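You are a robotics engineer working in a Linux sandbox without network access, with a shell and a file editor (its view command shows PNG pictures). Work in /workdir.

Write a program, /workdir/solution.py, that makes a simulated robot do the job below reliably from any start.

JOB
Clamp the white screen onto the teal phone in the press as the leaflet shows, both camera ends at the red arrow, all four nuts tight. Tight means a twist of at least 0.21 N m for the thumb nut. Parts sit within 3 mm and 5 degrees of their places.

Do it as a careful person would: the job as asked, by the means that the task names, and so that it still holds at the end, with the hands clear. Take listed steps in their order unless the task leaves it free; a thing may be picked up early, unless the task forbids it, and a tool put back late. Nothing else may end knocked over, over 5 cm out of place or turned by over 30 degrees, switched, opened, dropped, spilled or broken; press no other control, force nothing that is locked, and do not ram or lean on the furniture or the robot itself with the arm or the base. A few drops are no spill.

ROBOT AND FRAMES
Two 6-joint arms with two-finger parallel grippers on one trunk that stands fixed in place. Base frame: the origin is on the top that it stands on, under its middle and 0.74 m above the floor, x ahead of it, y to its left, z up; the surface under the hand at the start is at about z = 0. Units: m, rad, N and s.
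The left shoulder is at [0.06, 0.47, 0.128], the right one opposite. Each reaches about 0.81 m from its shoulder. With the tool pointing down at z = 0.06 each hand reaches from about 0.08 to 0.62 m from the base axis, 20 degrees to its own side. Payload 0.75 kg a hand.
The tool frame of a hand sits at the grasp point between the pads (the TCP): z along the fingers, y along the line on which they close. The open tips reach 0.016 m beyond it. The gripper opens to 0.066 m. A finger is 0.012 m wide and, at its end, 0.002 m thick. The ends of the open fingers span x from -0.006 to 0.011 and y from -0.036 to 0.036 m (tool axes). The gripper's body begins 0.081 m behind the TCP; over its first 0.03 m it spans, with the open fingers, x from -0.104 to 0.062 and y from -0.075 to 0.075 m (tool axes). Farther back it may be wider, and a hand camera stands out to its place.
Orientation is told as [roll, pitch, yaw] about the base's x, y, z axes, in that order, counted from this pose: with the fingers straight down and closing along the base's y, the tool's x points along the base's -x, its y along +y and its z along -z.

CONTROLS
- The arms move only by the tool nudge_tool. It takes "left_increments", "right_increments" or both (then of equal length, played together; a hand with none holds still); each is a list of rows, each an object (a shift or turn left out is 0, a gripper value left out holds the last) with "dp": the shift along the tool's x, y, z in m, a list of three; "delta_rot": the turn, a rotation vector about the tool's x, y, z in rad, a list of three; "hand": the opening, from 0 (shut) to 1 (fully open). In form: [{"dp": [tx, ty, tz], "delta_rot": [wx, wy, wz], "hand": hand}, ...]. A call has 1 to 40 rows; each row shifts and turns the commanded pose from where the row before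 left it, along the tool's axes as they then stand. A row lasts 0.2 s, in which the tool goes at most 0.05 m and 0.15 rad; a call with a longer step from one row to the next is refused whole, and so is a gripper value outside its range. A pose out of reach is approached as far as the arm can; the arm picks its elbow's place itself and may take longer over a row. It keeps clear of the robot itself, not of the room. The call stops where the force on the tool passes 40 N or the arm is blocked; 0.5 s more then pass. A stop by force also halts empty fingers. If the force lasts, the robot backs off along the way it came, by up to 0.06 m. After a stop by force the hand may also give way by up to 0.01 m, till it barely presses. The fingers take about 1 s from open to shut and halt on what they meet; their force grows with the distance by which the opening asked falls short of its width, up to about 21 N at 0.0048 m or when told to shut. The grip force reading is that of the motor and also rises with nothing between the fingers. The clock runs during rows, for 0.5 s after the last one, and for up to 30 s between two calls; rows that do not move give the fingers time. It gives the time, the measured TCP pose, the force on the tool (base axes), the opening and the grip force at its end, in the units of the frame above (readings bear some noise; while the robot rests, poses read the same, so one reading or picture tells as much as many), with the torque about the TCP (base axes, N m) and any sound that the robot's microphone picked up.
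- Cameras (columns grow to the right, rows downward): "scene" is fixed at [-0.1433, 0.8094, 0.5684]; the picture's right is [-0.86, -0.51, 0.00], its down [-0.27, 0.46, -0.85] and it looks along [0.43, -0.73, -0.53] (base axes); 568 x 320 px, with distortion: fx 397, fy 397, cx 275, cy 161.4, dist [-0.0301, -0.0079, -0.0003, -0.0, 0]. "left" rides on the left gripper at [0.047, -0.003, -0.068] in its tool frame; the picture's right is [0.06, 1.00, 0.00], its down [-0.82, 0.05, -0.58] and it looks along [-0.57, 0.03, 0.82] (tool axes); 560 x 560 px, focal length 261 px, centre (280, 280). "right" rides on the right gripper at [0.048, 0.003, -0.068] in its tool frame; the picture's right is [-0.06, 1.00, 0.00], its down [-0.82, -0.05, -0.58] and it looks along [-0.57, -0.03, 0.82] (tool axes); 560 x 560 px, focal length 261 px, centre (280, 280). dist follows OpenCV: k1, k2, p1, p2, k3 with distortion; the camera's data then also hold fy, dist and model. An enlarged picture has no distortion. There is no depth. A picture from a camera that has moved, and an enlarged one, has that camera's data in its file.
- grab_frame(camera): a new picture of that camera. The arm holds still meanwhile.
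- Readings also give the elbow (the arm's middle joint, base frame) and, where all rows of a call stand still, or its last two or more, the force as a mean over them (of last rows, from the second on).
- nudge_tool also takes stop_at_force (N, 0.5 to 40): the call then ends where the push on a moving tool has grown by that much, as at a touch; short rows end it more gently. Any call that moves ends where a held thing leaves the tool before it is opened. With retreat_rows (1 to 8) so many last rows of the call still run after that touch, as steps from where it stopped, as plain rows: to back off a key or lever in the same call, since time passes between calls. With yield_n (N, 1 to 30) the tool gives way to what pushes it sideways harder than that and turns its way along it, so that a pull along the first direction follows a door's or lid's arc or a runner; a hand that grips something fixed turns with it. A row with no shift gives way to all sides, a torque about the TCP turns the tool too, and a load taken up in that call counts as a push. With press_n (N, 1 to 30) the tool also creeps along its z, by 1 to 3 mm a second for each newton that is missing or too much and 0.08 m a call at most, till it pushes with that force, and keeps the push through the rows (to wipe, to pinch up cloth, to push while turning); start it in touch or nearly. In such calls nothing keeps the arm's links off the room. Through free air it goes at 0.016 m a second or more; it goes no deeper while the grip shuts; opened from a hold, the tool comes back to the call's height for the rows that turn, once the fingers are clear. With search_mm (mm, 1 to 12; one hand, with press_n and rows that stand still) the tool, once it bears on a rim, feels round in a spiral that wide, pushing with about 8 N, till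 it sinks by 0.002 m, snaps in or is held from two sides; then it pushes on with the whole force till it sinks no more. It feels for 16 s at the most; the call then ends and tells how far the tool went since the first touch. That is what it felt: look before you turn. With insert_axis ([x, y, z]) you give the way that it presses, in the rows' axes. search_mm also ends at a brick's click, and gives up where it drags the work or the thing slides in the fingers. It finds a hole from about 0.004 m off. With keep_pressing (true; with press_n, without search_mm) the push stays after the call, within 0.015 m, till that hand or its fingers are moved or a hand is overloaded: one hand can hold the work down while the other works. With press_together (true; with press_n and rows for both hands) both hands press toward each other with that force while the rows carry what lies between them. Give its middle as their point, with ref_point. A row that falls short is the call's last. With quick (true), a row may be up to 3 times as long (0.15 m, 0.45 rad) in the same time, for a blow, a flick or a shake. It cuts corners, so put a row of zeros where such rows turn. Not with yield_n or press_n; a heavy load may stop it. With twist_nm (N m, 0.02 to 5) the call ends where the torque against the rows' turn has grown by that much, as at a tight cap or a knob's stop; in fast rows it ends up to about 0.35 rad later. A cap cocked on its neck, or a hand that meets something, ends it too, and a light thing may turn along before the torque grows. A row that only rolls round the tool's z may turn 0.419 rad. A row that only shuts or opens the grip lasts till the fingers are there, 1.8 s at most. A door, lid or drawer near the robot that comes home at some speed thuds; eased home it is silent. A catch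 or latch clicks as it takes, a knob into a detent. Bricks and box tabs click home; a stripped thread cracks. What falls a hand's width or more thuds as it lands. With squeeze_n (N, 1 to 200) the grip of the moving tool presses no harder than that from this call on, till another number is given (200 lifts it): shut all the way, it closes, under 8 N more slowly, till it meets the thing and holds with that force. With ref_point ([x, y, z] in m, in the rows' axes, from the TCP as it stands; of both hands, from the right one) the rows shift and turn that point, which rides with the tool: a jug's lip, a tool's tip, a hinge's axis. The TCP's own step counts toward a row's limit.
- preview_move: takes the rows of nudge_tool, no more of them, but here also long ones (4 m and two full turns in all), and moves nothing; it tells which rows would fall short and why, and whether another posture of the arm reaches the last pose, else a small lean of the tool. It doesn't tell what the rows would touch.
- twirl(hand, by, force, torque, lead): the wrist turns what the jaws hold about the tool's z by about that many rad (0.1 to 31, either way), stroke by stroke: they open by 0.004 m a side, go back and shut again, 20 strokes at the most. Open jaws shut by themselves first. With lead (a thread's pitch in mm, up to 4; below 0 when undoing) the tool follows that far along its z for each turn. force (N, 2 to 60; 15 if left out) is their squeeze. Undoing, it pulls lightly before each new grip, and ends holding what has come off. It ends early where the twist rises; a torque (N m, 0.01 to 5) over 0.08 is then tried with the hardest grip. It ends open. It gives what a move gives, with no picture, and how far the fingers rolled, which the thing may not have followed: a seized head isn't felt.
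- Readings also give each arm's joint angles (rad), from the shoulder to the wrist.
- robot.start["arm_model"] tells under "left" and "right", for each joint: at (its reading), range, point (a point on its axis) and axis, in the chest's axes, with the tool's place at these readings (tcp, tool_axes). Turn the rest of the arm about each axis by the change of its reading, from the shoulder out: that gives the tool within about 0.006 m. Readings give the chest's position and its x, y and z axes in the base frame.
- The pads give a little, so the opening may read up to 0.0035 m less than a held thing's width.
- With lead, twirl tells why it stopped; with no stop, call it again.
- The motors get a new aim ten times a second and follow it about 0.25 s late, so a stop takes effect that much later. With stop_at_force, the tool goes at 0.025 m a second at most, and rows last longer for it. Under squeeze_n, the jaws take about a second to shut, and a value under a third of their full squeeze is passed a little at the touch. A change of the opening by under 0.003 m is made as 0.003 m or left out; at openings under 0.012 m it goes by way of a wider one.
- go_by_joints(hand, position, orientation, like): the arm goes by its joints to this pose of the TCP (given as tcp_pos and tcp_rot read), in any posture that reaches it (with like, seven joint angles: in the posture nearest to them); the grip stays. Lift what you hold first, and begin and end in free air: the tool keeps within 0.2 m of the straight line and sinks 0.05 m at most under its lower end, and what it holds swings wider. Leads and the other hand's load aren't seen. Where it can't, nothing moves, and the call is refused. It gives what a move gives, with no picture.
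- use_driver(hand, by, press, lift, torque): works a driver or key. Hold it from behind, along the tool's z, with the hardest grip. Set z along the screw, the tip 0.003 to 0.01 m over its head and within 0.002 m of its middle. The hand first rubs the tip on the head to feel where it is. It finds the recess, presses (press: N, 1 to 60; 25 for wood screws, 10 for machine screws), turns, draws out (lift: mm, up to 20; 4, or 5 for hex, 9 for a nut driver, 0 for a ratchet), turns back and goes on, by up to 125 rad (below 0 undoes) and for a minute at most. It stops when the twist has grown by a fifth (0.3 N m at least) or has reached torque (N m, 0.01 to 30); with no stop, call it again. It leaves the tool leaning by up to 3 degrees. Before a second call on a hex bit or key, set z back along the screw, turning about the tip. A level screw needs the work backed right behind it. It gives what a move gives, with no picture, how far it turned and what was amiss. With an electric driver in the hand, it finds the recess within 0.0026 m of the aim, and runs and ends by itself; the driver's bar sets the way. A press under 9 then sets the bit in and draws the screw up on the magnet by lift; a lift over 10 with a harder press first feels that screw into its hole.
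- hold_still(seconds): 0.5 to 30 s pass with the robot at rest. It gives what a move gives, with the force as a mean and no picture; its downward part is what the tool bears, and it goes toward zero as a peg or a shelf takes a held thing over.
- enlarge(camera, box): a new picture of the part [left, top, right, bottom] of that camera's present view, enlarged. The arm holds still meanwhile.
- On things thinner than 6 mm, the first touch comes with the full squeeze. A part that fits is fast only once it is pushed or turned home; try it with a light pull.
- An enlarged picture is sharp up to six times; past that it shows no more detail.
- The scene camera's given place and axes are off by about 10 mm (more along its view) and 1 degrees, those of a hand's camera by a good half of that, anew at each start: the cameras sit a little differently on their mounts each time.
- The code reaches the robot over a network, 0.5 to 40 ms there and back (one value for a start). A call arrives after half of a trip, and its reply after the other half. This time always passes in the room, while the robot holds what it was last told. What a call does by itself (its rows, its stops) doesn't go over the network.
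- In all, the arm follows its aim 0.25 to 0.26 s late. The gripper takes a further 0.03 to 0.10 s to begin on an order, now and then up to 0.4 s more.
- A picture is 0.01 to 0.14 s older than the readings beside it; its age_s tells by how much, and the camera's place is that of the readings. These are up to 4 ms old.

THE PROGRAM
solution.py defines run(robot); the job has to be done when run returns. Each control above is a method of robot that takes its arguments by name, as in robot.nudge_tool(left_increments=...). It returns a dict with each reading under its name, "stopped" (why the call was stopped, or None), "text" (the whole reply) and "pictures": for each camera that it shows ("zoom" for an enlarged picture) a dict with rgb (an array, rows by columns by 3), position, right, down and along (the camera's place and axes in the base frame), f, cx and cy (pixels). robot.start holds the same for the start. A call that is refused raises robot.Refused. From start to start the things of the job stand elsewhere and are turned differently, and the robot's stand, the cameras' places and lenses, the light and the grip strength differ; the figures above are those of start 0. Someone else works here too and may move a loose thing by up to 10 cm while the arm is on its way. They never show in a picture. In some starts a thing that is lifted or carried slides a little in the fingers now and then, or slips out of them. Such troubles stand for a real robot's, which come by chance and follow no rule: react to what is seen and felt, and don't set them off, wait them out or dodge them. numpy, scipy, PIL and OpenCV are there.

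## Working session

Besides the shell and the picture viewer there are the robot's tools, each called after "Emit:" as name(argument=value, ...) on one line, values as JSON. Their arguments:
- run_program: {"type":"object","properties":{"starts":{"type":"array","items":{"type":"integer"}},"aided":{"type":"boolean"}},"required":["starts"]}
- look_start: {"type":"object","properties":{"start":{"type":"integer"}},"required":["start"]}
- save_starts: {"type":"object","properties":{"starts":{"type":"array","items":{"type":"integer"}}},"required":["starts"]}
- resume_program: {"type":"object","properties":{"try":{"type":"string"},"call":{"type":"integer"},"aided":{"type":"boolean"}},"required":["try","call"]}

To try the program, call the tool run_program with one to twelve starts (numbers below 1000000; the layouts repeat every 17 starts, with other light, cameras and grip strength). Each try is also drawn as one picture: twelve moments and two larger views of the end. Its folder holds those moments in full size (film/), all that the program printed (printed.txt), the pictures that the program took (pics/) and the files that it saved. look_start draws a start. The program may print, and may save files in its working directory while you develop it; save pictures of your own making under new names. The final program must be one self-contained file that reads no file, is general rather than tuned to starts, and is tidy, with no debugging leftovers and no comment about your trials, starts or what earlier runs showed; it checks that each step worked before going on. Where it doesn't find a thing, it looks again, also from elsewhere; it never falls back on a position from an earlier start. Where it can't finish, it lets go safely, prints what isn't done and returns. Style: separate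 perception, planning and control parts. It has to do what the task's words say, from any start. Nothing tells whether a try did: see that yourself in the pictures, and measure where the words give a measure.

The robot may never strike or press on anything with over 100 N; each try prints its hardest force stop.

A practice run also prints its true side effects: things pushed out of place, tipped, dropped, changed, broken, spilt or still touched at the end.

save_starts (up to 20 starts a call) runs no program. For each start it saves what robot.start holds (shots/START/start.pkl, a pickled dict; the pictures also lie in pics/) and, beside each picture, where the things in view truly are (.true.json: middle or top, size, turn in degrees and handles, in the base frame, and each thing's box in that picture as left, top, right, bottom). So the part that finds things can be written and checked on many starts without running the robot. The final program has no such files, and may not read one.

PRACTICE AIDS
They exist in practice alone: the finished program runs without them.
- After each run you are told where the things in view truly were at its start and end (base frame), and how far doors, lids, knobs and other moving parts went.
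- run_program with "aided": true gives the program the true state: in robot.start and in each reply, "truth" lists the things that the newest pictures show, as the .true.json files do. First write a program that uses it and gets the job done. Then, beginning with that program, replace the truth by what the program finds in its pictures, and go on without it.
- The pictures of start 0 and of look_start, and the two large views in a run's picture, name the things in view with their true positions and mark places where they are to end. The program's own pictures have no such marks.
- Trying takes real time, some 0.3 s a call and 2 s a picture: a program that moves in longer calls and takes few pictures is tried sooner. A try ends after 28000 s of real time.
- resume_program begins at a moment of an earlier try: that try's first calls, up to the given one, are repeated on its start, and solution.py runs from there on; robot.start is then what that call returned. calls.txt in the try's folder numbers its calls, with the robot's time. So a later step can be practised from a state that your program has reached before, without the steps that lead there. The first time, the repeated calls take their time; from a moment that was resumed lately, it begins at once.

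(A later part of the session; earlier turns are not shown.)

```bash
cd /workdir && cat src/d_world.py
```

```text
@dataclass(eq=False)
class Part:
    """A thing of the job: loose at `place`, fitted at `seat` in the press's frame, or in the
    fingers at `hold` in the tool's frame."""
    kind: Kind
    place: np.ndarray
    seat: np.ndarray = None
    hold: np.ndarray = None

    def fallen(self):
        """Whether it leans, or lies on something else than such things do at first."""
        return tilt_of(self.place) > 0.05 or abs(self.place[2, 3] - self.kind.rest) > 4

    def tipped(self):
        return self.place[2, 2] < 0.5


class World:
    """What the robot believes about the press and the parts, kept up from pictures."""

    def __init__(self, calibration):
        self.calibration = calibration
        self.table_colours = {}
        self.fixtures = {STAND: np.eye(4)}
        self.parts = []
        self.has_press = False

    def prepare(self, view):
        return view.prepare(self.table_colours[view.side], self.calibration.mount(view.side))

    def carried(self):
        return next((part for part in self.parts if part.hold is not None), None)

    def loose(self, kind):
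        return [part for part in self.parts
                if part.seat is None and part.hold is None and part.kind is kind]

    def fitted(self, kind=None):
        return [part for part in self.parts if part.seat is not None and kind in (None, part.kind)]

    def free_seats(self, kind):
        return [seat for seat in seats_of(kind)
                if all(norm((part.seat - seat)[:2, 3]) > 20 for part in self.fitted(kind))]

    def missing(self, kind):
        return len(self.free_seats(kind)) > len(self.loose(kind))

    def forget(self, kind):
        self.parts = [part for part in self.parts if part not in self.loose(kind)]

    def place_of(self, part):
        return part.place if part.seat is None else self.calibration.press() @ part.seat

    def things(self, without=()):
        """The kind and pose of everything that stands on the table."""
        things = [*self.fixtures.items(), *((part.kind, self.place_of(part)) for part in self.parts
                                            if part.hold is None and part not in without)]
        if self.has_press and BASE not in without:
            things.append((BASE, self.calibration.press()))
        return things

    def room_at(self, points, without=()):
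        """How far points are from the things on the table; negative inside one."""
        return np.min([kind.shape.distance(transform(inv(place), points))
                       for kind, place in self.things(without)], axis=0)

    def matcher(self, view, shape, without=()):
        """A matcher that knows what is in the way."""
        into, part = inv(self.calibration.camera(view)), self.carried()
        screens = [(kind.shape, into @ place) for kind, place in self.things(without)]
        if part:
            screens.append((part.kind.shape, inv(self.calibration.mount(view.side)) @ part.hold))
        return Matcher(view, shape, screens)

    def candidates(self, views, kind, height, without=(), grounds=(TABLE, CYAN)):
        """Guesses at a kind over several views, best first, clear of what is known to be there."""
        things = [(other.shape, inv(place)) for other, place in self.things(without)]
        found = []
        for view in views:
            camera = self.calibration.camera(view)

            def allowed(points):
                return ~np.any([shape.hides(transform(into, camera[:3, 3]),
                                            transform(into, points), 2.0)
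                                for shape, into in things], axis=0)
            found += [(score - norm(place[:3, 3] - camera[:3, 3]) / 2000, place, view)
                      for score, place in guesses(view, camera, kind, height, allowed, grounds)]
        return [entry[1:] for entry in sorted(found, key=lambda entry: -entry[0])]

    def learn_mount(self, view):
        """Learns where a camera sits on its hand from how it sees the fingers."""
        def predict(state):
            return inv(self.calibration.mount(view.side, state))
        view.prepare(self.table_colours[view.side])
        expected, covariance, _ = self.calibration.expect(view.side, predict)
        sighting = Matcher(view, fingers_shape(view.gap)).locate(expected, covariance)
        if sighting is not None and sighting.good():
            self.calibration.learn(predict, sighting, spread(0.1, 0.1, 0.002, 0.002))

    def _press_from(self, view):
        return lambda state: inv(self.calibration.camera(view, state)) @ self.calibration.press(state)

    def sight_press(self, view):
        """The press's pose as this view has it, or None; the calibration learns from it."""
        predict = self._press_from(view)
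        expected, covariance, jitter = self.calibration.expect(view.side, predict)
        shape = CLOSED_PRESS if self.fitted(PLATE) else BASE.shape
        sighting = self.matcher(view, shape, [BASE]).locate(expected, 2 * covariance)
        if sighting is None or not sighting.good(0.1, 0.6):
            return None
        self.calibration.learn(predict, sighting, jitter)
        return self.calibration.camera(view) @ sighting.place

    def find_press(self, views):
        """Looks for the bare press anywhere in these views."""
        for place, view in self.candidates(views, BASE, 0)[:8]:
            camera = self.calibration.camera(view)
            _, covariance, _ = self.calibration.expect(
                view.side, lambda state: inv(self.calibration.camera(view, state)) @ place)
            matcher = self.matcher(view, BASE.shape)
            sighting = best_of(matcher.locate(inv(camera) @ place @ level_pose(0, 0, 0, turn),
                                              0.3 * covariance + spread(6, 3, 0.01, 0.06))
                               for turn in (0, np.pi))
            if sighting and sighting.good(0.4, 0.6):
                self.calibration.loosen_press(100, 0.5, camera @ sighting.place)
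                predict = self._press_from(view)
                self.calibration.learn(predict, sighting,
                                       self.calibration.expect(view.side, predict)[2])
                self.has_press = True
                return True
        return False

    def find_arrow(self, views):
        """Turns the press's frame so that -x is the end where these views show the red arrow."""
        votes = 0.0
        for view, end in itertools.product(views, (1, -1)):
            place = inv(self.calibration.camera(view)) @ self.calibration.press()
            spots = np.c_[ARROW * end, np.full(len(ARROW), BASE_TOP)]
            votes += end * view.look_up(0, place[None], spots, [2 + RED])[0].mean()
        if votes < 0:
            self.calibration.loosen_press(0, 0, self.calibration.press() @ level_pose(0, 0, 0, np.pi))
        return abs(votes) > 1.5

    def find_leaflet(self, views):
        """Looks for the leaflet's board, which faces the robot and has to be kept clear of."""
        self.fixtures.pop(LEAFLET, None)
        shape = LEAFLET.shape
        poses = np.array([level_pose(x, y, 0, yaw) for x in range(400, 760, 10)
                          for y in range(-280, 290, 16) for yaw in np.arange(-0.6, 0.61, 0.06)])
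        intos = [inv(self.calibration.camera(view)) for view in views]
        scores = sum(view.look_up(2, into @ poses, shape.patches, [2 + shape.colours])[0].mean(1)
                     for view, into in zip(views, intos))
        place, best = poses[scores.argmax()], 0.0
        for view in views:
            sighting = self.sight(view, LEAFLET, [place], spread(9, 3, 0.015, 0.04))
            if sighting and sighting.seen * sighting.support > best:
                best = sighting.seen * sighting.support
                self.fixtures[LEAFLET] = levelled(sighting.place, 0)

    def find_mat(self, views):
        """Looks for the mat under the phone's parts, where nothing else should be set down."""
        spots = grid(range(0, 700, 10), range(-640, 641, 10))
        votes = sum(view.look_up(0, inv(self.calibration.camera(view))[None],
                                 np.c_[spots, np.full(len(spots), 4)], [2 + CYAN])[0, 0] > 0.7
                    for view in views)
        spots = spots[votes > 1]
        if len(spots) > 100:
            spots = spots[norm(spots - np.median(spots, axis=0), axis=1) < 240]
            middle, (length, width), angle = cv2.minAreaRect(spots.astype(np.float32))
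            yaw = np.radians(angle if length > width else angle + 90)
            self.fixtures[MAT] = level_pose(*middle, 0, yaw)

    def sight(self, view, kind, places, covariance, without=()):
        """The best sighting of a thing near any of these poses, in the base frame, or None.

        The covariance is along the base frame's axes.
        """
        matcher, camera = self.matcher(view, kind.shape, without), self.calibration.camera(view)
        turns = [adjoint(pose(rotation=place[:3, :3].T)) for place in places]
        sighting = best_of(matcher.locate(inv(camera) @ place, turn @ covariance @ turn.T)
                           for place, turn in zip(places, turns))
        if sighting is None or not sighting.good(support=0.42):
            return None
        sighting.place = camera @ sighting.place
        return sighting

    def sight_loose(self, view, part):
        """A sighting of a loose part about where and how it is believed to lie, or None."""
        kind = part.kind
        if not part.tipped():
            return self.sight(view, kind, lookalikes(kind, part.place), spread(2, 1.5, 0.012, kind.spin(2)), [part])
        sighting = self.sight(view, kind, [part.place], spread(3, 1.5, 0.06, 0.15), [part])
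        if sighting:
            sighting.merit += 0.2  # Its faces look alike, so another attitude must do clearly better.
        return sighting

    def sight_fallen(self, view, part):
        """A sighting of a loose part near its place, however it lies there, or None."""
        kind, places = part.kind, lookalikes(part.kind, part.place)
        if kind not in SMALL:
            return self.sight(view, kind, places, spread(8, 8, 0.15, 0.1), [part])
        foot, sightings = kind.foot(part.place), []
        for attitude, lean in itertools.product(attitudes(kind), (0.02, 0.15)):
            places = [kind.set_at(foot, rot_z(yaw) @ attitude) for yaw in np.arange(
                0, TURN if abs(attitude[2, 2]) < 0.9 else kind.period or 0.1, TURN / 12)]
            sighting = self.sight(view, kind, places, spread(3.5, 2, lean, 0.2), [part])
            if (sighting and sighting.good(0.5, 0.7) and kind.bottom(sighting.place) > max(foot[2] - 8, -4)
                    and self.room_at(transform(sighting.place, [kind.middle]), [part]) > 3):
                sightings.append(sighting)
        return best_of(sightings)

    def examine(self, view, part):
        """Measures in a close view where and how a loose part lies; False if it is not there."""
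        kind, sighting = part.kind, self.sight_loose(view, part)
        if (sighting is None or sighting.support < (0.85 if kind in SMALL else 0.75)
                or abs((sighting.place - part.place)[2, 3]) > 3):
            note("DOUBT", kind.name, show(sighting))
            sighting = best_of([sighting, self.sight_fallen(view, part)])
            note("FOUND", show(sighting), sighting and (kind.foot(sighting.place), sighting.place[2, :3]))
        if sighting is None or sighting.support < 0.6:
            return False
        part.place = settled(kind, nearest_turn(kind, sighting.place, part.place))
        return True

    def suspects(self, view, kind):
        """Poses at which a view suggests a fallen thing, on the table or on anything else."""
        grounds, places = [label for label in range(HIDDEN) if label != kind.anchor[1]], []
        for height in range(0, 57, 7 if kind in SMALL else 14):
            for place, _ in self.candidates([view], kind, height, (), grounds)[:3 if kind in SMALL else 1]:
                under, over = self.room_at(place[:3, 3] + np.outer((-4, 4), (0, 0, 1)))
                if kind not in SMALL or over > 0 and (under < 0 or height == 0):
                    places.append(place)
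        return places

    def adopt(self, part):
        """Takes in a part that has been found, loose or in a seat; False if it is known already."""
        kind = part.kind
        if any(other.kind is kind and norm(kind.foot(self.place_of(other)) - kind.foot(part.place)) < 12
               for other in self.parts):
            return False
        for seat in self.free_seats(kind):
            goal = self.calibration.press() @ seat
            offset = inv(goal) @ nearest_turn(kind, part.place, goal)
            if norm(offset[:2, 3]) < 2.8 and abs(yaw_of(offset)) < 0.08 and not part.tipped():
                part.seat = raised(seat, offset[2, 3]) if kind is NUT else seat
        self.parts.append(part)
        return True

    def sight_held(self, view):
        """Measures how the carried part sits in the fingers; False if it is not to be seen."""
        part, mount = self.carried(), self.calibration.mount(view.side)
        kind, matcher = part.kind, Matcher(view, part.kind.shape)
        sighting = None
        for covariance in (spread(1.5, 1.5, 0.025, kind.spin(2)), spread(4, 5, 0.12, kind.spin(4))):
            sighting = best_of([sighting, matcher.locate(inv(mount) @ part.hold, covariance)])
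            if sighting and sighting.support > 0.85:
                break
        if sighting is None or sighting.seen < 0.2 or sighting.support < 0.5:
            return False
        part.hold = mount @ sighting.place
        return True

    def sight_stud(self, view, seat):
        """The press's pose, shifted to agree with how this view shows the stud under a seat."""
        camera, press = self.calibration.camera(view), self.calibration.press()
        stud = press @ level_pose(*seat[:2, 3])
        sighting = self.matcher(view, STUD_END, [BASE]).locate(inv(camera) @ stud,
                                                              spread(1.2, 0.4, 0.001, 0.001))
        if sighting is None or not sighting.good(0.3, 0.6):
            return None
        top = (0, 0, STUD_TOP)
        return shifted(press, transform(camera @ sighting.place, top) - transform(stud, top))

    def sight_nut(self, view, nut):
        """Measures the place of a nut on its stud, and its height and turn there; False if unseen."""
        camera, place = self.calibration.camera(view), self.place_of(nut)
        matcher = Matcher(view, NUT.shape)
        sighting = best_of(matcher.locate(inv(camera) @ place @ level_pose(0, 0, -0.5, turn),
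                                          spread(1.8, 1.2, 0.012, 0.09)) for turn in (0, 0.17, 0.35))
        if sighting is None or sighting.seen < 0.3 or sighting.support < 0.5:
            return False
        nut.place = levelled(camera @ sighting.place)
        nut.seat = level_pose(*nut.seat[:2, 3], nut.place[2, 3],
                              yaw_of(inv(self.calibration.press()) @ nut.place))
        return True

    def in_plain_sight(self, view, part):
        camera = self.calibration.camera(view)
        return (overlooks(camera, part.place[:3, 3], 330) and
                self.matcher(view, part.kind.shape, [part]).visible(inv(camera) @ part.place)[2] > 0.9)

    def scan(self, views, kind):
        """Brings the loose things of a kind up to date from these views, but for fallen ones."""
        known, found = [part for part in self.loose(kind) if not part.fallen()], []
        fallen = [part.place for part in self.loose(kind) if part.fallen()]
        for place, view in self.candidates(views, kind, kind.rest, known)[:30]:
            eye = self.calibration.camera(view)[:3, 3]
            sight_line = place[:3, 3] - eye
            if any(norm(np.cross(other[:3, 3] - eye, sight_line)) / norm(sight_line)
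                   < kind.radius + 0.02 * norm(sight_line) for other in found):
                continue
            starts = lookalikes(kind, place)
            if kind is BLOCK:
                starts += lookalikes(kind, place @ level_pose(0, 0, 0, TURN / 8))
            starts += [part.place for part in known if overlaps(kind, part.place, place)]
            sighting = self.sight(view, kind, starts, spread(3, 2, 0.012, kind.spin(6, 0.25)), known)
            if sighting and sighting.seen > 0.5:
                place = levelled(sighting.place, kind.rest)
                if (not any(overlaps(kind, other, place) for other in found + fallen)
                        and self.room_at(transform(place, [kind.middle]), known) > 5):
                    found.append(place)
                if kind not in SMALL:
                    break
        for part in known:
            same = [k for k, place in enumerate(found) if overlaps(kind, part.place, place)]
            plain = [view for view in views if self.in_plain_sight(view, part)]
            if same:
                part.place = nearest_turn(kind, found.pop(same[0]), part.place)
            elif found and kind not in SMALL or plain and not self.sight_loose(plain[0], part):
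                self.parts.remove(part)
        self.parts += [Part(kind, place) for place in found]


def overlaps(kind, place, other):
    return norm((kind.foot(place) - kind.foot(other))[:2]) < min(kind.radius + 6, 40)


def settled(kind, place):
    """A pose made to rest on a level surface, unless it clearly leans."""
    rotation = at_rest(kind, place[:3, :3])
    if norm(rotation[2] - place[2, :3]) > (0.05 if kind not in SMALL else 0.1):
        return place
    return pose(transform(place, kind.middle) - rotation @ kind.middle, rotation)


def lookalikes(kind, place):
    """A pose, and those turns of it that differ only in detail."""
    count = {BLOCK: 4, PHONE: 2, SCREEN: 2}.get(kind, 1)
    return [place @ level_pose(0, 0, 0, k * TURN / count) for k in range(count)]


def nearest_turn(kind, place, like):
    """Of the poses in which a thing looks as at `place`, the one turned most like `like`."""
    if kind is SLEEVE and place[:3, 2] @ like[:3, 2] < 0:
        place = place @ pose((0, 0, SLEEVE_HEIGHT), rot_y(np.pi))
    turn = wrap(yaw_of(inv(place) @ like))
    return place @ level_pose(0, 0, 0, turn - wrap(turn, kind.period) if kind.period else turn)
```

```bash
cd /workdir && cat src/e_planning.py
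```

```text
# ======================================================================================
# Planning
# ======================================================================================

WIDE_OPEN, NUT_OPEN, STUD_OPEN = 66.0, 40.0, 30.0
EASY_REACH, DRAG_LIMITS = 562, (47, 0.38)
TRAVEL_HEIGHT = 72.0
TILTS = np.radians([0, 6, -6, 12, -12, 18, -18, 24, -24, 30, -30])
STEEPEST_TILTS = np.radians([43, -37])


@dataclass
class Grip:
    """How a kind is held.

    `spots` are the places between the pads with the way the hand faces, `tips` the height of
    the fingertips over the thing's bottom, `spare` how much wider than the thing the fingers
    open, and `entry` how far over its seat it first meets what guides it in. `pushes` are the
    places on its top where a fingertip can push it home. The `weight` is in newtons.
    """
    width: float
    spots: list
    tips: float
    spare: float
    squeeze: float
    entry: float
    pushes: np.ndarray
    weight: float = 0.0


def flat_grip(kind):
    walls = BASE_TOP - POCKET_DEPTH + BLOCK_HEIGHT
    pushes = [(60, 0), (-60, 0), (0, 27), (0, -27)] if kind is BEZEL else grid((-42, 42), (-18, 18))
    return Grip(58, [(0, 0, 0), (0, 0, np.pi)], -5.0, 8, 12, walls - seats_of(kind)[0][2, 3],
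                np.array(pushes))


GRIPS = {
    BLOCK: Grip(24, [(8, 0, 0), (8, 0, np.pi), (0, 8, np.pi / 2), (0, 8, -np.pi / 2)],
                11.0, 14, 200, POCKET_DEPTH, np.array([(9, 9), (9, -8), (-8, 9)])),
    SLEEVE: Grip(17.9, [(0, 0, k * TURN / 12) for k in range(12)], 10.0, 16, 200,
                 STUD_TOP - BASE_TOP, np.zeros((1, 2))),
    NUT: Grip(27, [(0, 0, (k + 0.5) * TURN / 12) for k in range(12)], 3.5, 14, 200,
              STUD_TOP - NUT_SEAT, np.zeros((1, 2))),
    PLATE: Grip(20.5, [(0, 0, 0), (0, 0, np.pi)], 16.0, 20, 200, STUD_TOP - PLATE_SEAT,
                grid((-62, 62), (-42, 42)), 6.0),
    **{kind: flat_grip(kind) for kind in FLATS},
}


def grasps(kind, tilt, ahead=PAD_CENTRE):
    """The tool's poses in a thing's frame that hold it with this tilt, `ahead` of the hand's axis."""
    grip = GRIPS[kind]
    contact = (ahead, 0, FINGER_TIP - min(kind.height - grip.tips, 14) / 2)
    for x, y, facing in grip.spots:
        axes = tool_axes(facing, tilt)
        yield pose((*((x, y) - (axes @ contact)[:2]), grip.tips - tips_of(pose(rotation=axes))), axes)


def tipped_grasps(part, tilt):
    """The tool's poses in a tipped part's frame that hold it deep, across its axis and level."""
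    kind, place = part.kind, part.place
    lying = abs(place[2, 2]) < 0.5
    facings = ([np.arctan2(place[1, 2], place[0, 2]) + turn for turn in (0, np.pi)] if lying else
               [yaw_of(place) + facing for _, _, facing in GRIPS[kind].spots])
    heart = transform(place, (0, 0, NUT_HEIGHT - 5) if kind is NUT else kind.middle)
    for facing in facings:
        axes = tool_axes(facing, tilt)
        tool = pose(heart - axes @ (PAD_CENTRE, 0, FINGER_TIP - (8.5 if kind is BLOCK else 4)), axes)
        yield inv(place) @ raised(tool, max(0, kind.bottom(place) + 2 - tips_of(tool)))


def tips_of(tool):
    """The height of the lowest fingertip's corner."""
    return transform(tool, finger_corners(0, 1))[:, 2].min()


def rise_over(kind, place):
    """How far over a pose a thing travels; the higher, the more its weight makes the arm sag."""
    return max(TRAVEL_HEIGHT + 2.5 * GRIPS[kind].weight - kind.bottom(place), 25)


def footed(kind, place):
    """A pose, raised so that fingertips which reach below the thing just clear what it lies on."""
    return raised(place, max(0, 2 - GRIPS[kind].tips))


def turns_of(kind, place):
    """All poses in which a thing looks as it does at `place`."""
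    count = round(TURN / kind.period) if kind.period else 12
    return [place @ level_pose(0, 0, 0, k * TURN / count) for k in range(count)]


def dragged(press, stud, way):
    """Where the press slides when one of its studs is drawn a short way over the table."""
    arm, friction_radius = press[:2, :2] @ stud[:2], 95.0
    turn = (arm[0] * way[1] - arm[1] * way[0]) / (friction_radius ** 2 + arm @ arm)
    shift = way - turn * np.array([-arm[1], arm[0]])
    return level_pose(*press[:2, 3] + shift, 0, yaw_of(press) + turn)


@contextmanager
def supposing(part, place):
    """Lets the plans made meanwhile take a part to lie at this pose."""
    before, part.place = part.place, place
    yield
    part.place = before


def box_points(x0, x1, half_y, z0, z1):
    return np.array(list(itertools.product(np.linspace(x0, x1, 4), np.linspace(-half_y, half_y, 5),
                                           np.linspace(z0, z1, 3))))


def finger_points():
    """Points all over the hull of one shut finger."""
    sections = finger_corners(0, 1).reshape(3, 4, 3)[:, [0, 1, 3, 2]]
    points = []
    for back in (0, 3, 6, 10, 14, 19, 24, 30, 38, 48, 60, 75):
        share = np.interp(back, (0, 38, 75), (0, 1, 2))
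        k = min(int(share), 1)
        ring = sections[k] + (share - k) * (sections[k + 1] - sections[k])
        for start, end in zip(ring, np.roll(ring, 1, 0)):
            points += list(np.linspace(start, end, int(norm(end - start) / 6) + 2)[:-1])
    return np.array(points)


FINGER_POINTS = finger_points()
BODY_POINTS = np.vstack([box_points(-35, 35, 75, -130, -81), box_points(-104, -30, 30, -111, -81),
                         box_points(-130, -30, 30, -165, -105), box_points(30, 62, 24, -111, -58),
                         box_points(-40, 40, 40, -230, -130)])
BODY_MARGIN = 8.0


@dataclass
class Transfer:
    """One arm takes a part with `grasp`, the tool's pose in the part, to the pose `goal`.

    With `seat` given, that is the goal in the press's frame; otherwise it lies on the table.
    """
    cost: float
    side: str
    part: Part
    grasp: np.ndarray
    goal: np.ndarray
    seat: np.ndarray = None


class Planner:
    """Chooses arms, grasps and ways that are within reach and clear of everything known."""

    def __init__(self, world):
        self.world, self.calibration = world, world.calibration
        self.failures = []

    def clearance(self, tool, gap, without=(), carried=None):
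        """The least distance of the hand, and of what it carries, from the things around."""
        finger = FINGER_POINTS + (0, gap / 2, 0)
        points = [finger, finger * (1, -1, 1), BODY_POINTS]
        margins = [np.zeros(2 * len(finger)), np.full(len(BODY_POINTS), BODY_MARGIN)]
        if carried:
            points.append(transform(carried.hold, carried.kind.outline))
            margins.append(np.zeros(len(carried.kind.outline)))
        points, margins = transform(tool, np.vstack(points)), np.concatenate(margins)
        least = 30.0
        for kind, place in self.world.things(without):
            local = transform(inv(place), points)
            near = (norm(local[:, :2], axis=1) < kind.radius + 30) & (local[:, 2] < kind.height + 30)
            if near.any():
                least = min(least, (kind.shape.distance(local[near]) - margins[near]).min())
        return least

    def strain(self, side, tool):
        """How awkward a pose is for an arm; infinite when it cannot be had."""
        q = self.calibration.joints(side, tool)
        if q is None or (q < Linkage.LOW + 0.1).any() or (q > Linkage.HIGH - 0.1).any():
            return np.inf
        bend = q[2] - Linkage.ELBOW_BEND
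        if bend < 0.25 or q[4] < 0.3:
            return np.inf
        return 14 * max(0, 0.9 - bend) ** 2 + 0.04 * q[5] ** 2 + max(0, abs(q[5]) - 2.5)

    def descent_cost(self, side, tool, rise, gap, without):
        """The cost of coming straight down to a pose from `rise` above it."""
        cost = max(self.strain(side, raised(tool, height)) for height in (0, rise))
        if cost == np.inf:
            return cost
        room = self.clearance(tool, gap, without)
        if room < 1.0 or self.clearance(raised(tool, rise), WIDE_OPEN, without) < 1.0:
            return np.inf
        body = transform(tool, BODY_POINTS)
        if body[:, 2].min() < BODY_MARGIN or tips_of(tool) < abs(tool[2, 1]) * gap / 2 - 2:
            return np.inf
        from_stand = STAND.shape.distance(body).min()
        repeats = sum(side == other and norm(to_twist(inv(tool) @ failed) * (1, 1, 1, 100, 100, 100)) < 15
                      for other, failed in self.failures)
        return cost + 0.25 * max(0, 4.5 - room) ** 2 + max(0, 35 - from_stand) ** 2 / 80 + 1.5 * repeats

    def push(self, point, without):
        """The arm and tool pose that best set the shut fingertips on a point, or None."""
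        options = []
        for side, tilt, k in itertools.product(SHOULDERS, TILTS[:7], range(8)):
            axes = tool_axes(k * TURN / 8, tilt)
            tool = pose(point - axes @ (PAD_CENTRE, 0, FINGER_TIP), axes)
            options.append((self.descent_cost(side, tool, 45, 0, without) + 10 * tilt ** 2, side, tool))
        cost, side, tool = min(options, key=lambda option: option[0])
        return (side, tool) if cost < np.inf else None

    def transfer(self, parts, goals, tilts=TILTS):
        """The best way to bring any of these parts to any of these poses, or None."""
        kind = parts[0].kind
        grip, best, known = GRIPS[kind], None, {}

        def cost_at(side, place, grasp, gap, without):
            tool = footed(kind, place) @ grasp
            key = side, (tool.round(2) + 0.0).tobytes()
            if key not in known:
                known[key] = self.descent_cost(side, tool, rise_over(kind, place), gap, without)
            return known[key] * (1 + grip.weight / 4)

        for tilt in tilts:
            leaning = 6 * tilt ** 2
            if best and best.cost < leaning:
                break
            for side, grasp in itertools.product(SHOULDERS, grasps(kind, tilt, 1.2 if kind is NUT else PAD_CENTRE)):
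                take, part = min(((cost_at(side, p.place, grasp, grip.width + grip.spare, [p]), p)
                                  for p in parts), key=lambda entry: entry[0])
                if take == np.inf:
                    continue
                for goal in (turn for goal in goals for turn in turns_of(kind, goal)):
                    cost = leaning + take + cost_at(side, goal, grasp, grip.width + 6, [part])
                    if cost < (best.cost if best else np.inf):
                        best = Transfer(cost, side, part, grasp, goal)
        return best

    def fitting(self, parts, seats):
        """The next transfer toward a seat, or None; what has fallen may be in the way and goes first."""
        for part in parts:
            if part.fallen():
                plan = self.righting(part) if part.tipped() else self.seating([part], seats)
                if plan:
                    return plan
        parts = [part for part in parts if not part.fallen()]
        return self.seating(parts, seats) if parts else None

    def seating(self, parts, seats):
        """A transfer straight to a seat, or to a handier place on the table; or None."""
        press = self.calibration.press()
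        goals = [press @ seat for seat in seats]
        tilts = TILTS[:1] if parts[0].kind is NUT else TILTS
        direct = self.transfer(parts, goals, tilts)
        if direct is None or direct.cost > 1.6:
            by_table = next(filter(None, (self.hand_over(part, goals, tilts) for part in
                                          sorted(parts, key=lambda part: abs(part.place[1, 3])))), None)
            if by_table and (direct is None or by_table.cost + 1.5 < direct.cost):
                return by_table
        if direct:
            direct.seat = inv(press) @ direct.goal
        return direct

    def tippings(self, part, tilts):
        """Transfers, best first, that take a tipped part with the first tilt of a pair and set it
        down with the second, which turns it toward upright if the two differ."""
        kind, grip, options = part.kind, GRIPS[part.kind], []
        for side in SHOULDERS:
            spots = np.vstack([self.free_spots(part, (x, y * SHOULDERS[side][1]), 45)[:1]
                               for x, y in ((200, 0.1), (220, 0.4), (260, 0.8), (320, 0.7))])
            for first, last in tilts:
                for grasp in tipped_grasps(part, first):
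                    turned = tool_axes(0, last) @ grasp[:3, :3].T
                    take = self.descent_cost(side, part.place @ grasp, rise_over(kind, part.place),
                                             grip.width + grip.spare, [part])
                    if take == np.inf or first != last and turned[2, 2] < part.place[2, 2] + 0.6:
                        continue
                    for spot, k in itertools.product(spots, range(6)):
                        goal = kind.set_at(np.r_[spot, 0], rot_z(k * TURN / 6) @ turned)
                        cost = self.descent_cost(side, goal @ grasp, rise_over(kind, goal), grip.width + 7, [part])
                        cost += 1 - goal[:2, 2] @ unit(spot - SHOULDERS[side][:2])
                        options.append(Transfer(take + cost + abs(first), side, part, grasp, goal))
        return sorted((option for option in options if option.cost < np.inf), key=lambda option: option.cost)

    def righting(self, part):
        """A transfer that turns a tipped part a quarter toward upright, or else one to a place
        where that can be done; or None."""
        steep = STEEPEST_TILTS, STEEPEST_TILTS[::-1]
        direct = next(iter(self.tippings(part, steep)), None)
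        if direct is None or direct.cost > 5:
            for move in self.tippings(part, [(tilt, tilt) for tilt in TILTS[:7]])[:60:2]:
                with supposing(part, move.goal):
                    if any(option.cost < 4 for option in self.tippings(part, steep)):
                        return move
        return direct

    def turning(self, side, place):
        """The tool's pose on a nut with the last joint at zero, and the range in which that joint
        can turn there; None if this arm cannot work the nut."""
        tool = levelled(place) @ next(grasps(NUT, 0, 0))
        q = self.calibration.joints(side, tool)
        if q is None:
            return None
        tool = tool @ level_pose(0, 0, 0, -q[5])
        if self.strain(side, raised(tool, rise_over(NUT, place))) == np.inf:
            return None
        angles = np.linspace(-2.62, 2.62, 21)
        free = [self.clearance(tool @ level_pose(0, 0, 0, angle), NUT_OPEN, [BASE, *self.world.parts]) > 2
                for angle in angles]
        runs = [list(run) for clear, run in itertools.groupby(range(21), free.__getitem__) if clear]
        longest = max(runs, key=len, default=[])
        return (tool, angles[longest[0]], angles[longest[-1]]) if len(longest) > 6 else None

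    def turner(self, place):
        """The arm that works a nut at this pose best, or None."""
        able = [side for side in SHOULDERS if self.turning(side, place)]
        return min(able, key=lambda side: norm(place[:2, 3] - SHOULDERS[side][:2]), default=None)

    def stretch(self, press):
        """How far the arms have to reach for the farthest stud of the press at this pose."""
        studs = transform(press, np.c_[STUD * CORNERS, np.zeros(4)])
        return np.min([norm((studs - self.calibration.shoulder(side))[:, :2], axis=1)
                       for side in SHOULDERS], axis=0).max()

    def room_round_press(self, press):
        """How far the press at this pose would be from the other things."""
        return min(BASE.shape.distance(transform(inv(press) @ place, kind.outline) * (1, 1, 0)).min()
                   for kind, place in self.world.things([BASE]))

    def stud_grasp(self, places, stud):
        """The arm and the grasp in the press's frame that hold a stud at these poses, or None.

        It is best drawn by the face of a pad, and across the arm rather than along it.
        """
        options = []
        for side, tilt, k in itertools.product(SHOULDERS, TILTS[::2] * -1, range(12)):
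            axes = tool_axes(k * TURN / 12, tilt)
            grasp = pose(stud - axes @ (PAD_CENTRE, 0, FINGER_TIP - 7), axes)
            cost = sum(self.descent_cost(side, place @ grasp, 45, STUD_OPEN, [BASE]) for place in places)
            first, last = places[0] @ grasp, places[-1] @ grasp
            way, outward = (last - first)[:3, 3], (first[:3, 3] - SHOULDERS[side]) / 450
            cost += (abs(way @ first[:3, 0]) + abs(way @ outward) * norm(outward) ** 3) / norm(way)
            options.append((cost + 6 * tilt ** 2, side, grasp))
        cost, side, grasp = min(options, key=lambda option: option[0])
        return (side, grasp) if cost < 12 else None

    def drag(self, home):
        """How to drag the bare press by a stud so that all its studs come within easy reach.

        Returns the arm, its grasp and the poses that the press passes through, or None if
        nothing is to be gained. The press stays within `DRAG_LIMITS` of `home`.
        """
        press, options = self.calibration.press(), []
        for corner, way in itertools.product(CORNERS, circle(4, 48)):
            stud, places = np.r_[STUD * corner, BASE_TOP + 14], [press]
            for _ in range(20):
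                places = [*places, dragged(places[-1], stud, way)]
                away = inv(home) @ places[-1]
                if norm(away[:2, 3]) > DRAG_LIMITS[0] or abs(yaw_of(away)) > DRAG_LIMITS[1]:
                    break
                cost = max(self.stretch(places[-1]), EASY_REACH - 16) + 0.3 * len(places)
                options.append((cost, stud, places))
        needed = min(15, self.room_round_press(press) - 2)
        for cost, stud, places in sorted(options, key=lambda option: option[0]):
            if cost > self.stretch(press) - 2:
                break
            if all(self.room_round_press(place) > needed for place in places[::-3]):
                choice = self.stud_grasp((press, places[-1]), stud)
                if choice:
                    return *choice, places
        return None

    def free_spots(self, part, near, room=22):
        """Places on the table with this much room all round a part, nearest first."""
        spots = grid(range(120, 500, 20), range(-420, 421, 20))
        spots = spots[np.argsort(norm(spots - near, axis=1))]
        points = np.c_[spots, np.ones(len(spots))]
        rooms = np.min([kind.shape.distance(transform(inv(raised(place, -kind.bottom(place))), points))
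                        for kind, place in self.world.things([part])], axis=0)
        return spots[rooms > part.kind.radius + room]

    def resting_place(self, side, part, tool):
        """Where an arm can set down the part that it holds: where it lay before, or in a free place."""
        kind = part.kind
        rotation = at_rest(kind, (tool @ part.hold)[:3, :3])
        spots = self.free_spots(part, 0.7 * tool[:2, 3] + 0.3 * np.array(SHOULDERS[side][:2]))
        goals = [kind.set_at(np.r_[spot, 0], rotation) for spot in spots[:60:3]]
        if not part.fallen():
            goals.insert(0, levelled(part.place, kind.rest))
        for goal in goals:
            if self.descent_cost(side, footed(kind, goal) @ inv(part.hold), rise_over(kind, goal),
                                 GRIPS[kind].width + 7, ()) < 3:
                return goal
        return None

    def hand_over(self, part, goals, tilts):
        """A transfer to a spot on the table from which an arm reaches a goal well."""
        yaws, best = np.arange(4) * TURN / 8 if part.kind not in (NUT, SLEEVE) else (0,), None
        for near in ((200, 0), (200, -70), (200, 70), (300, -260), (300, 260)):
            for spot, yaw in itertools.product(self.free_spots(part, near)[:1], yaws):
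                first = self.transfer([part], [level_pose(*spot, 0, yaw)])
                if first is None or best and first.cost > best.cost:
                    continue
                with supposing(part, first.goal):
                    second = self.transfer([part], goals, tilts)
                if second and (best is None or first.cost + second.cost < best.cost):
                    first.cost += second.cost
                    best = first
            if best and best.cost < 0.6:
                break
        return best

    def route(self, side, start, end, gap):
        """Joint angles along a clear way from one posture to another, or None."""
        linkage = self.calibration.linkages[side]

        def leg(a, b):
            heights = [linkage.forward(q)[2, 3] for q in (a, b)]
            travel = max(abs(b - a).max() / 0.09, abs(b - a)[0] / 0.06, 1)
            path = []
            for share in np.linspace(0, 1, int(np.ceil(travel)) + 1)[1:]:
                q = a + share * (b - a)
                tool = linkage.forward(q)
                sag = np.interp(share, (0, 1), heights) - tool[2, 3]
                level = linkage.inverse(raised(tool, sag)) if sag > 0 else None
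                path.append(q if level is None else level)
            return path

        def lifted(q, height):
            tool = linkage.forward(q)
            inward = np.r_[linkage.shoulder[:2] - tool[:2, 3], 0] / 600
            for pull in range(0, 200, 20):
                higher = linkage.inverse(shifted(raised(tool, height), pull * inward))
                if higher is not None and higher[2] > 0.55:
                    return higher
            return q

        def room(q):
            return self.clearance(self.calibration.tool(side, q), gap, (), self.world.carried())

        needed = min(8.0, room(start) - 1, room(end) - 1)
        turn = np.clip((start[0] + end[0]) / 2, -1, 1)
        inner = linkage.inverse(pose(linkage.shoulder + rot_z(turn) @ (260, 0, 90), tool_axes(turn)))
        for stops in ([], *([lifted(start, h), lifted(end, h)] for h in (35, 90)),
                      [lifted(start, 50), inner, lifted(end, 50)]):
            stops = [start, *stops, end]
            path = [q for a, b in zip(stops, stops[1:]) for q in leg(a, b)]
            if all(room(q) >= needed for q in path):
                return path
        return None

    def viewpoint(self, side, target, distance, swing=0.0, tilt=0.0):
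        """Joint angles at which the camera sees a point below its fingertips, or None.

        The hand faces away from its shoulder, but for `swing`.
        """
        away = np.subtract(target, SHOULDERS[side])
        eye = self.calibration.mount(side)[:3, 3]
        for more, ahead in itertools.product((0, 0.2, 0.4), (0.22, 0.4)):
            axes = tool_axes(np.arctan2(away[1], away[0]) + swing, tilt + more)
            tool = pose(target - axes @ (eye + distance * np.array([-np.sin(ahead), 0, np.cos(ahead)])),
                        axes)
            if self.strain(side, tool) < np.inf and self.clearance(tool, WIDE_OPEN) > 15:
                return self.calibration.joints(side, tool)
        return None

    def outlook(self, side, bearing, radius, height, tilt):
        """Joint angles with the tool at a bearing toward the other arm, in degrees like `tilt`."""
        turn = np.radians(bearing if side == "right" else -bearing)
        spot = (*SHOULDERS[side][:2], height) + rot_z(turn) @ (radius, 0, 0)
        return self.calibration.linkages[side].inverse(pose(spot, tool_axes(turn, np.radians(tilt))))
```

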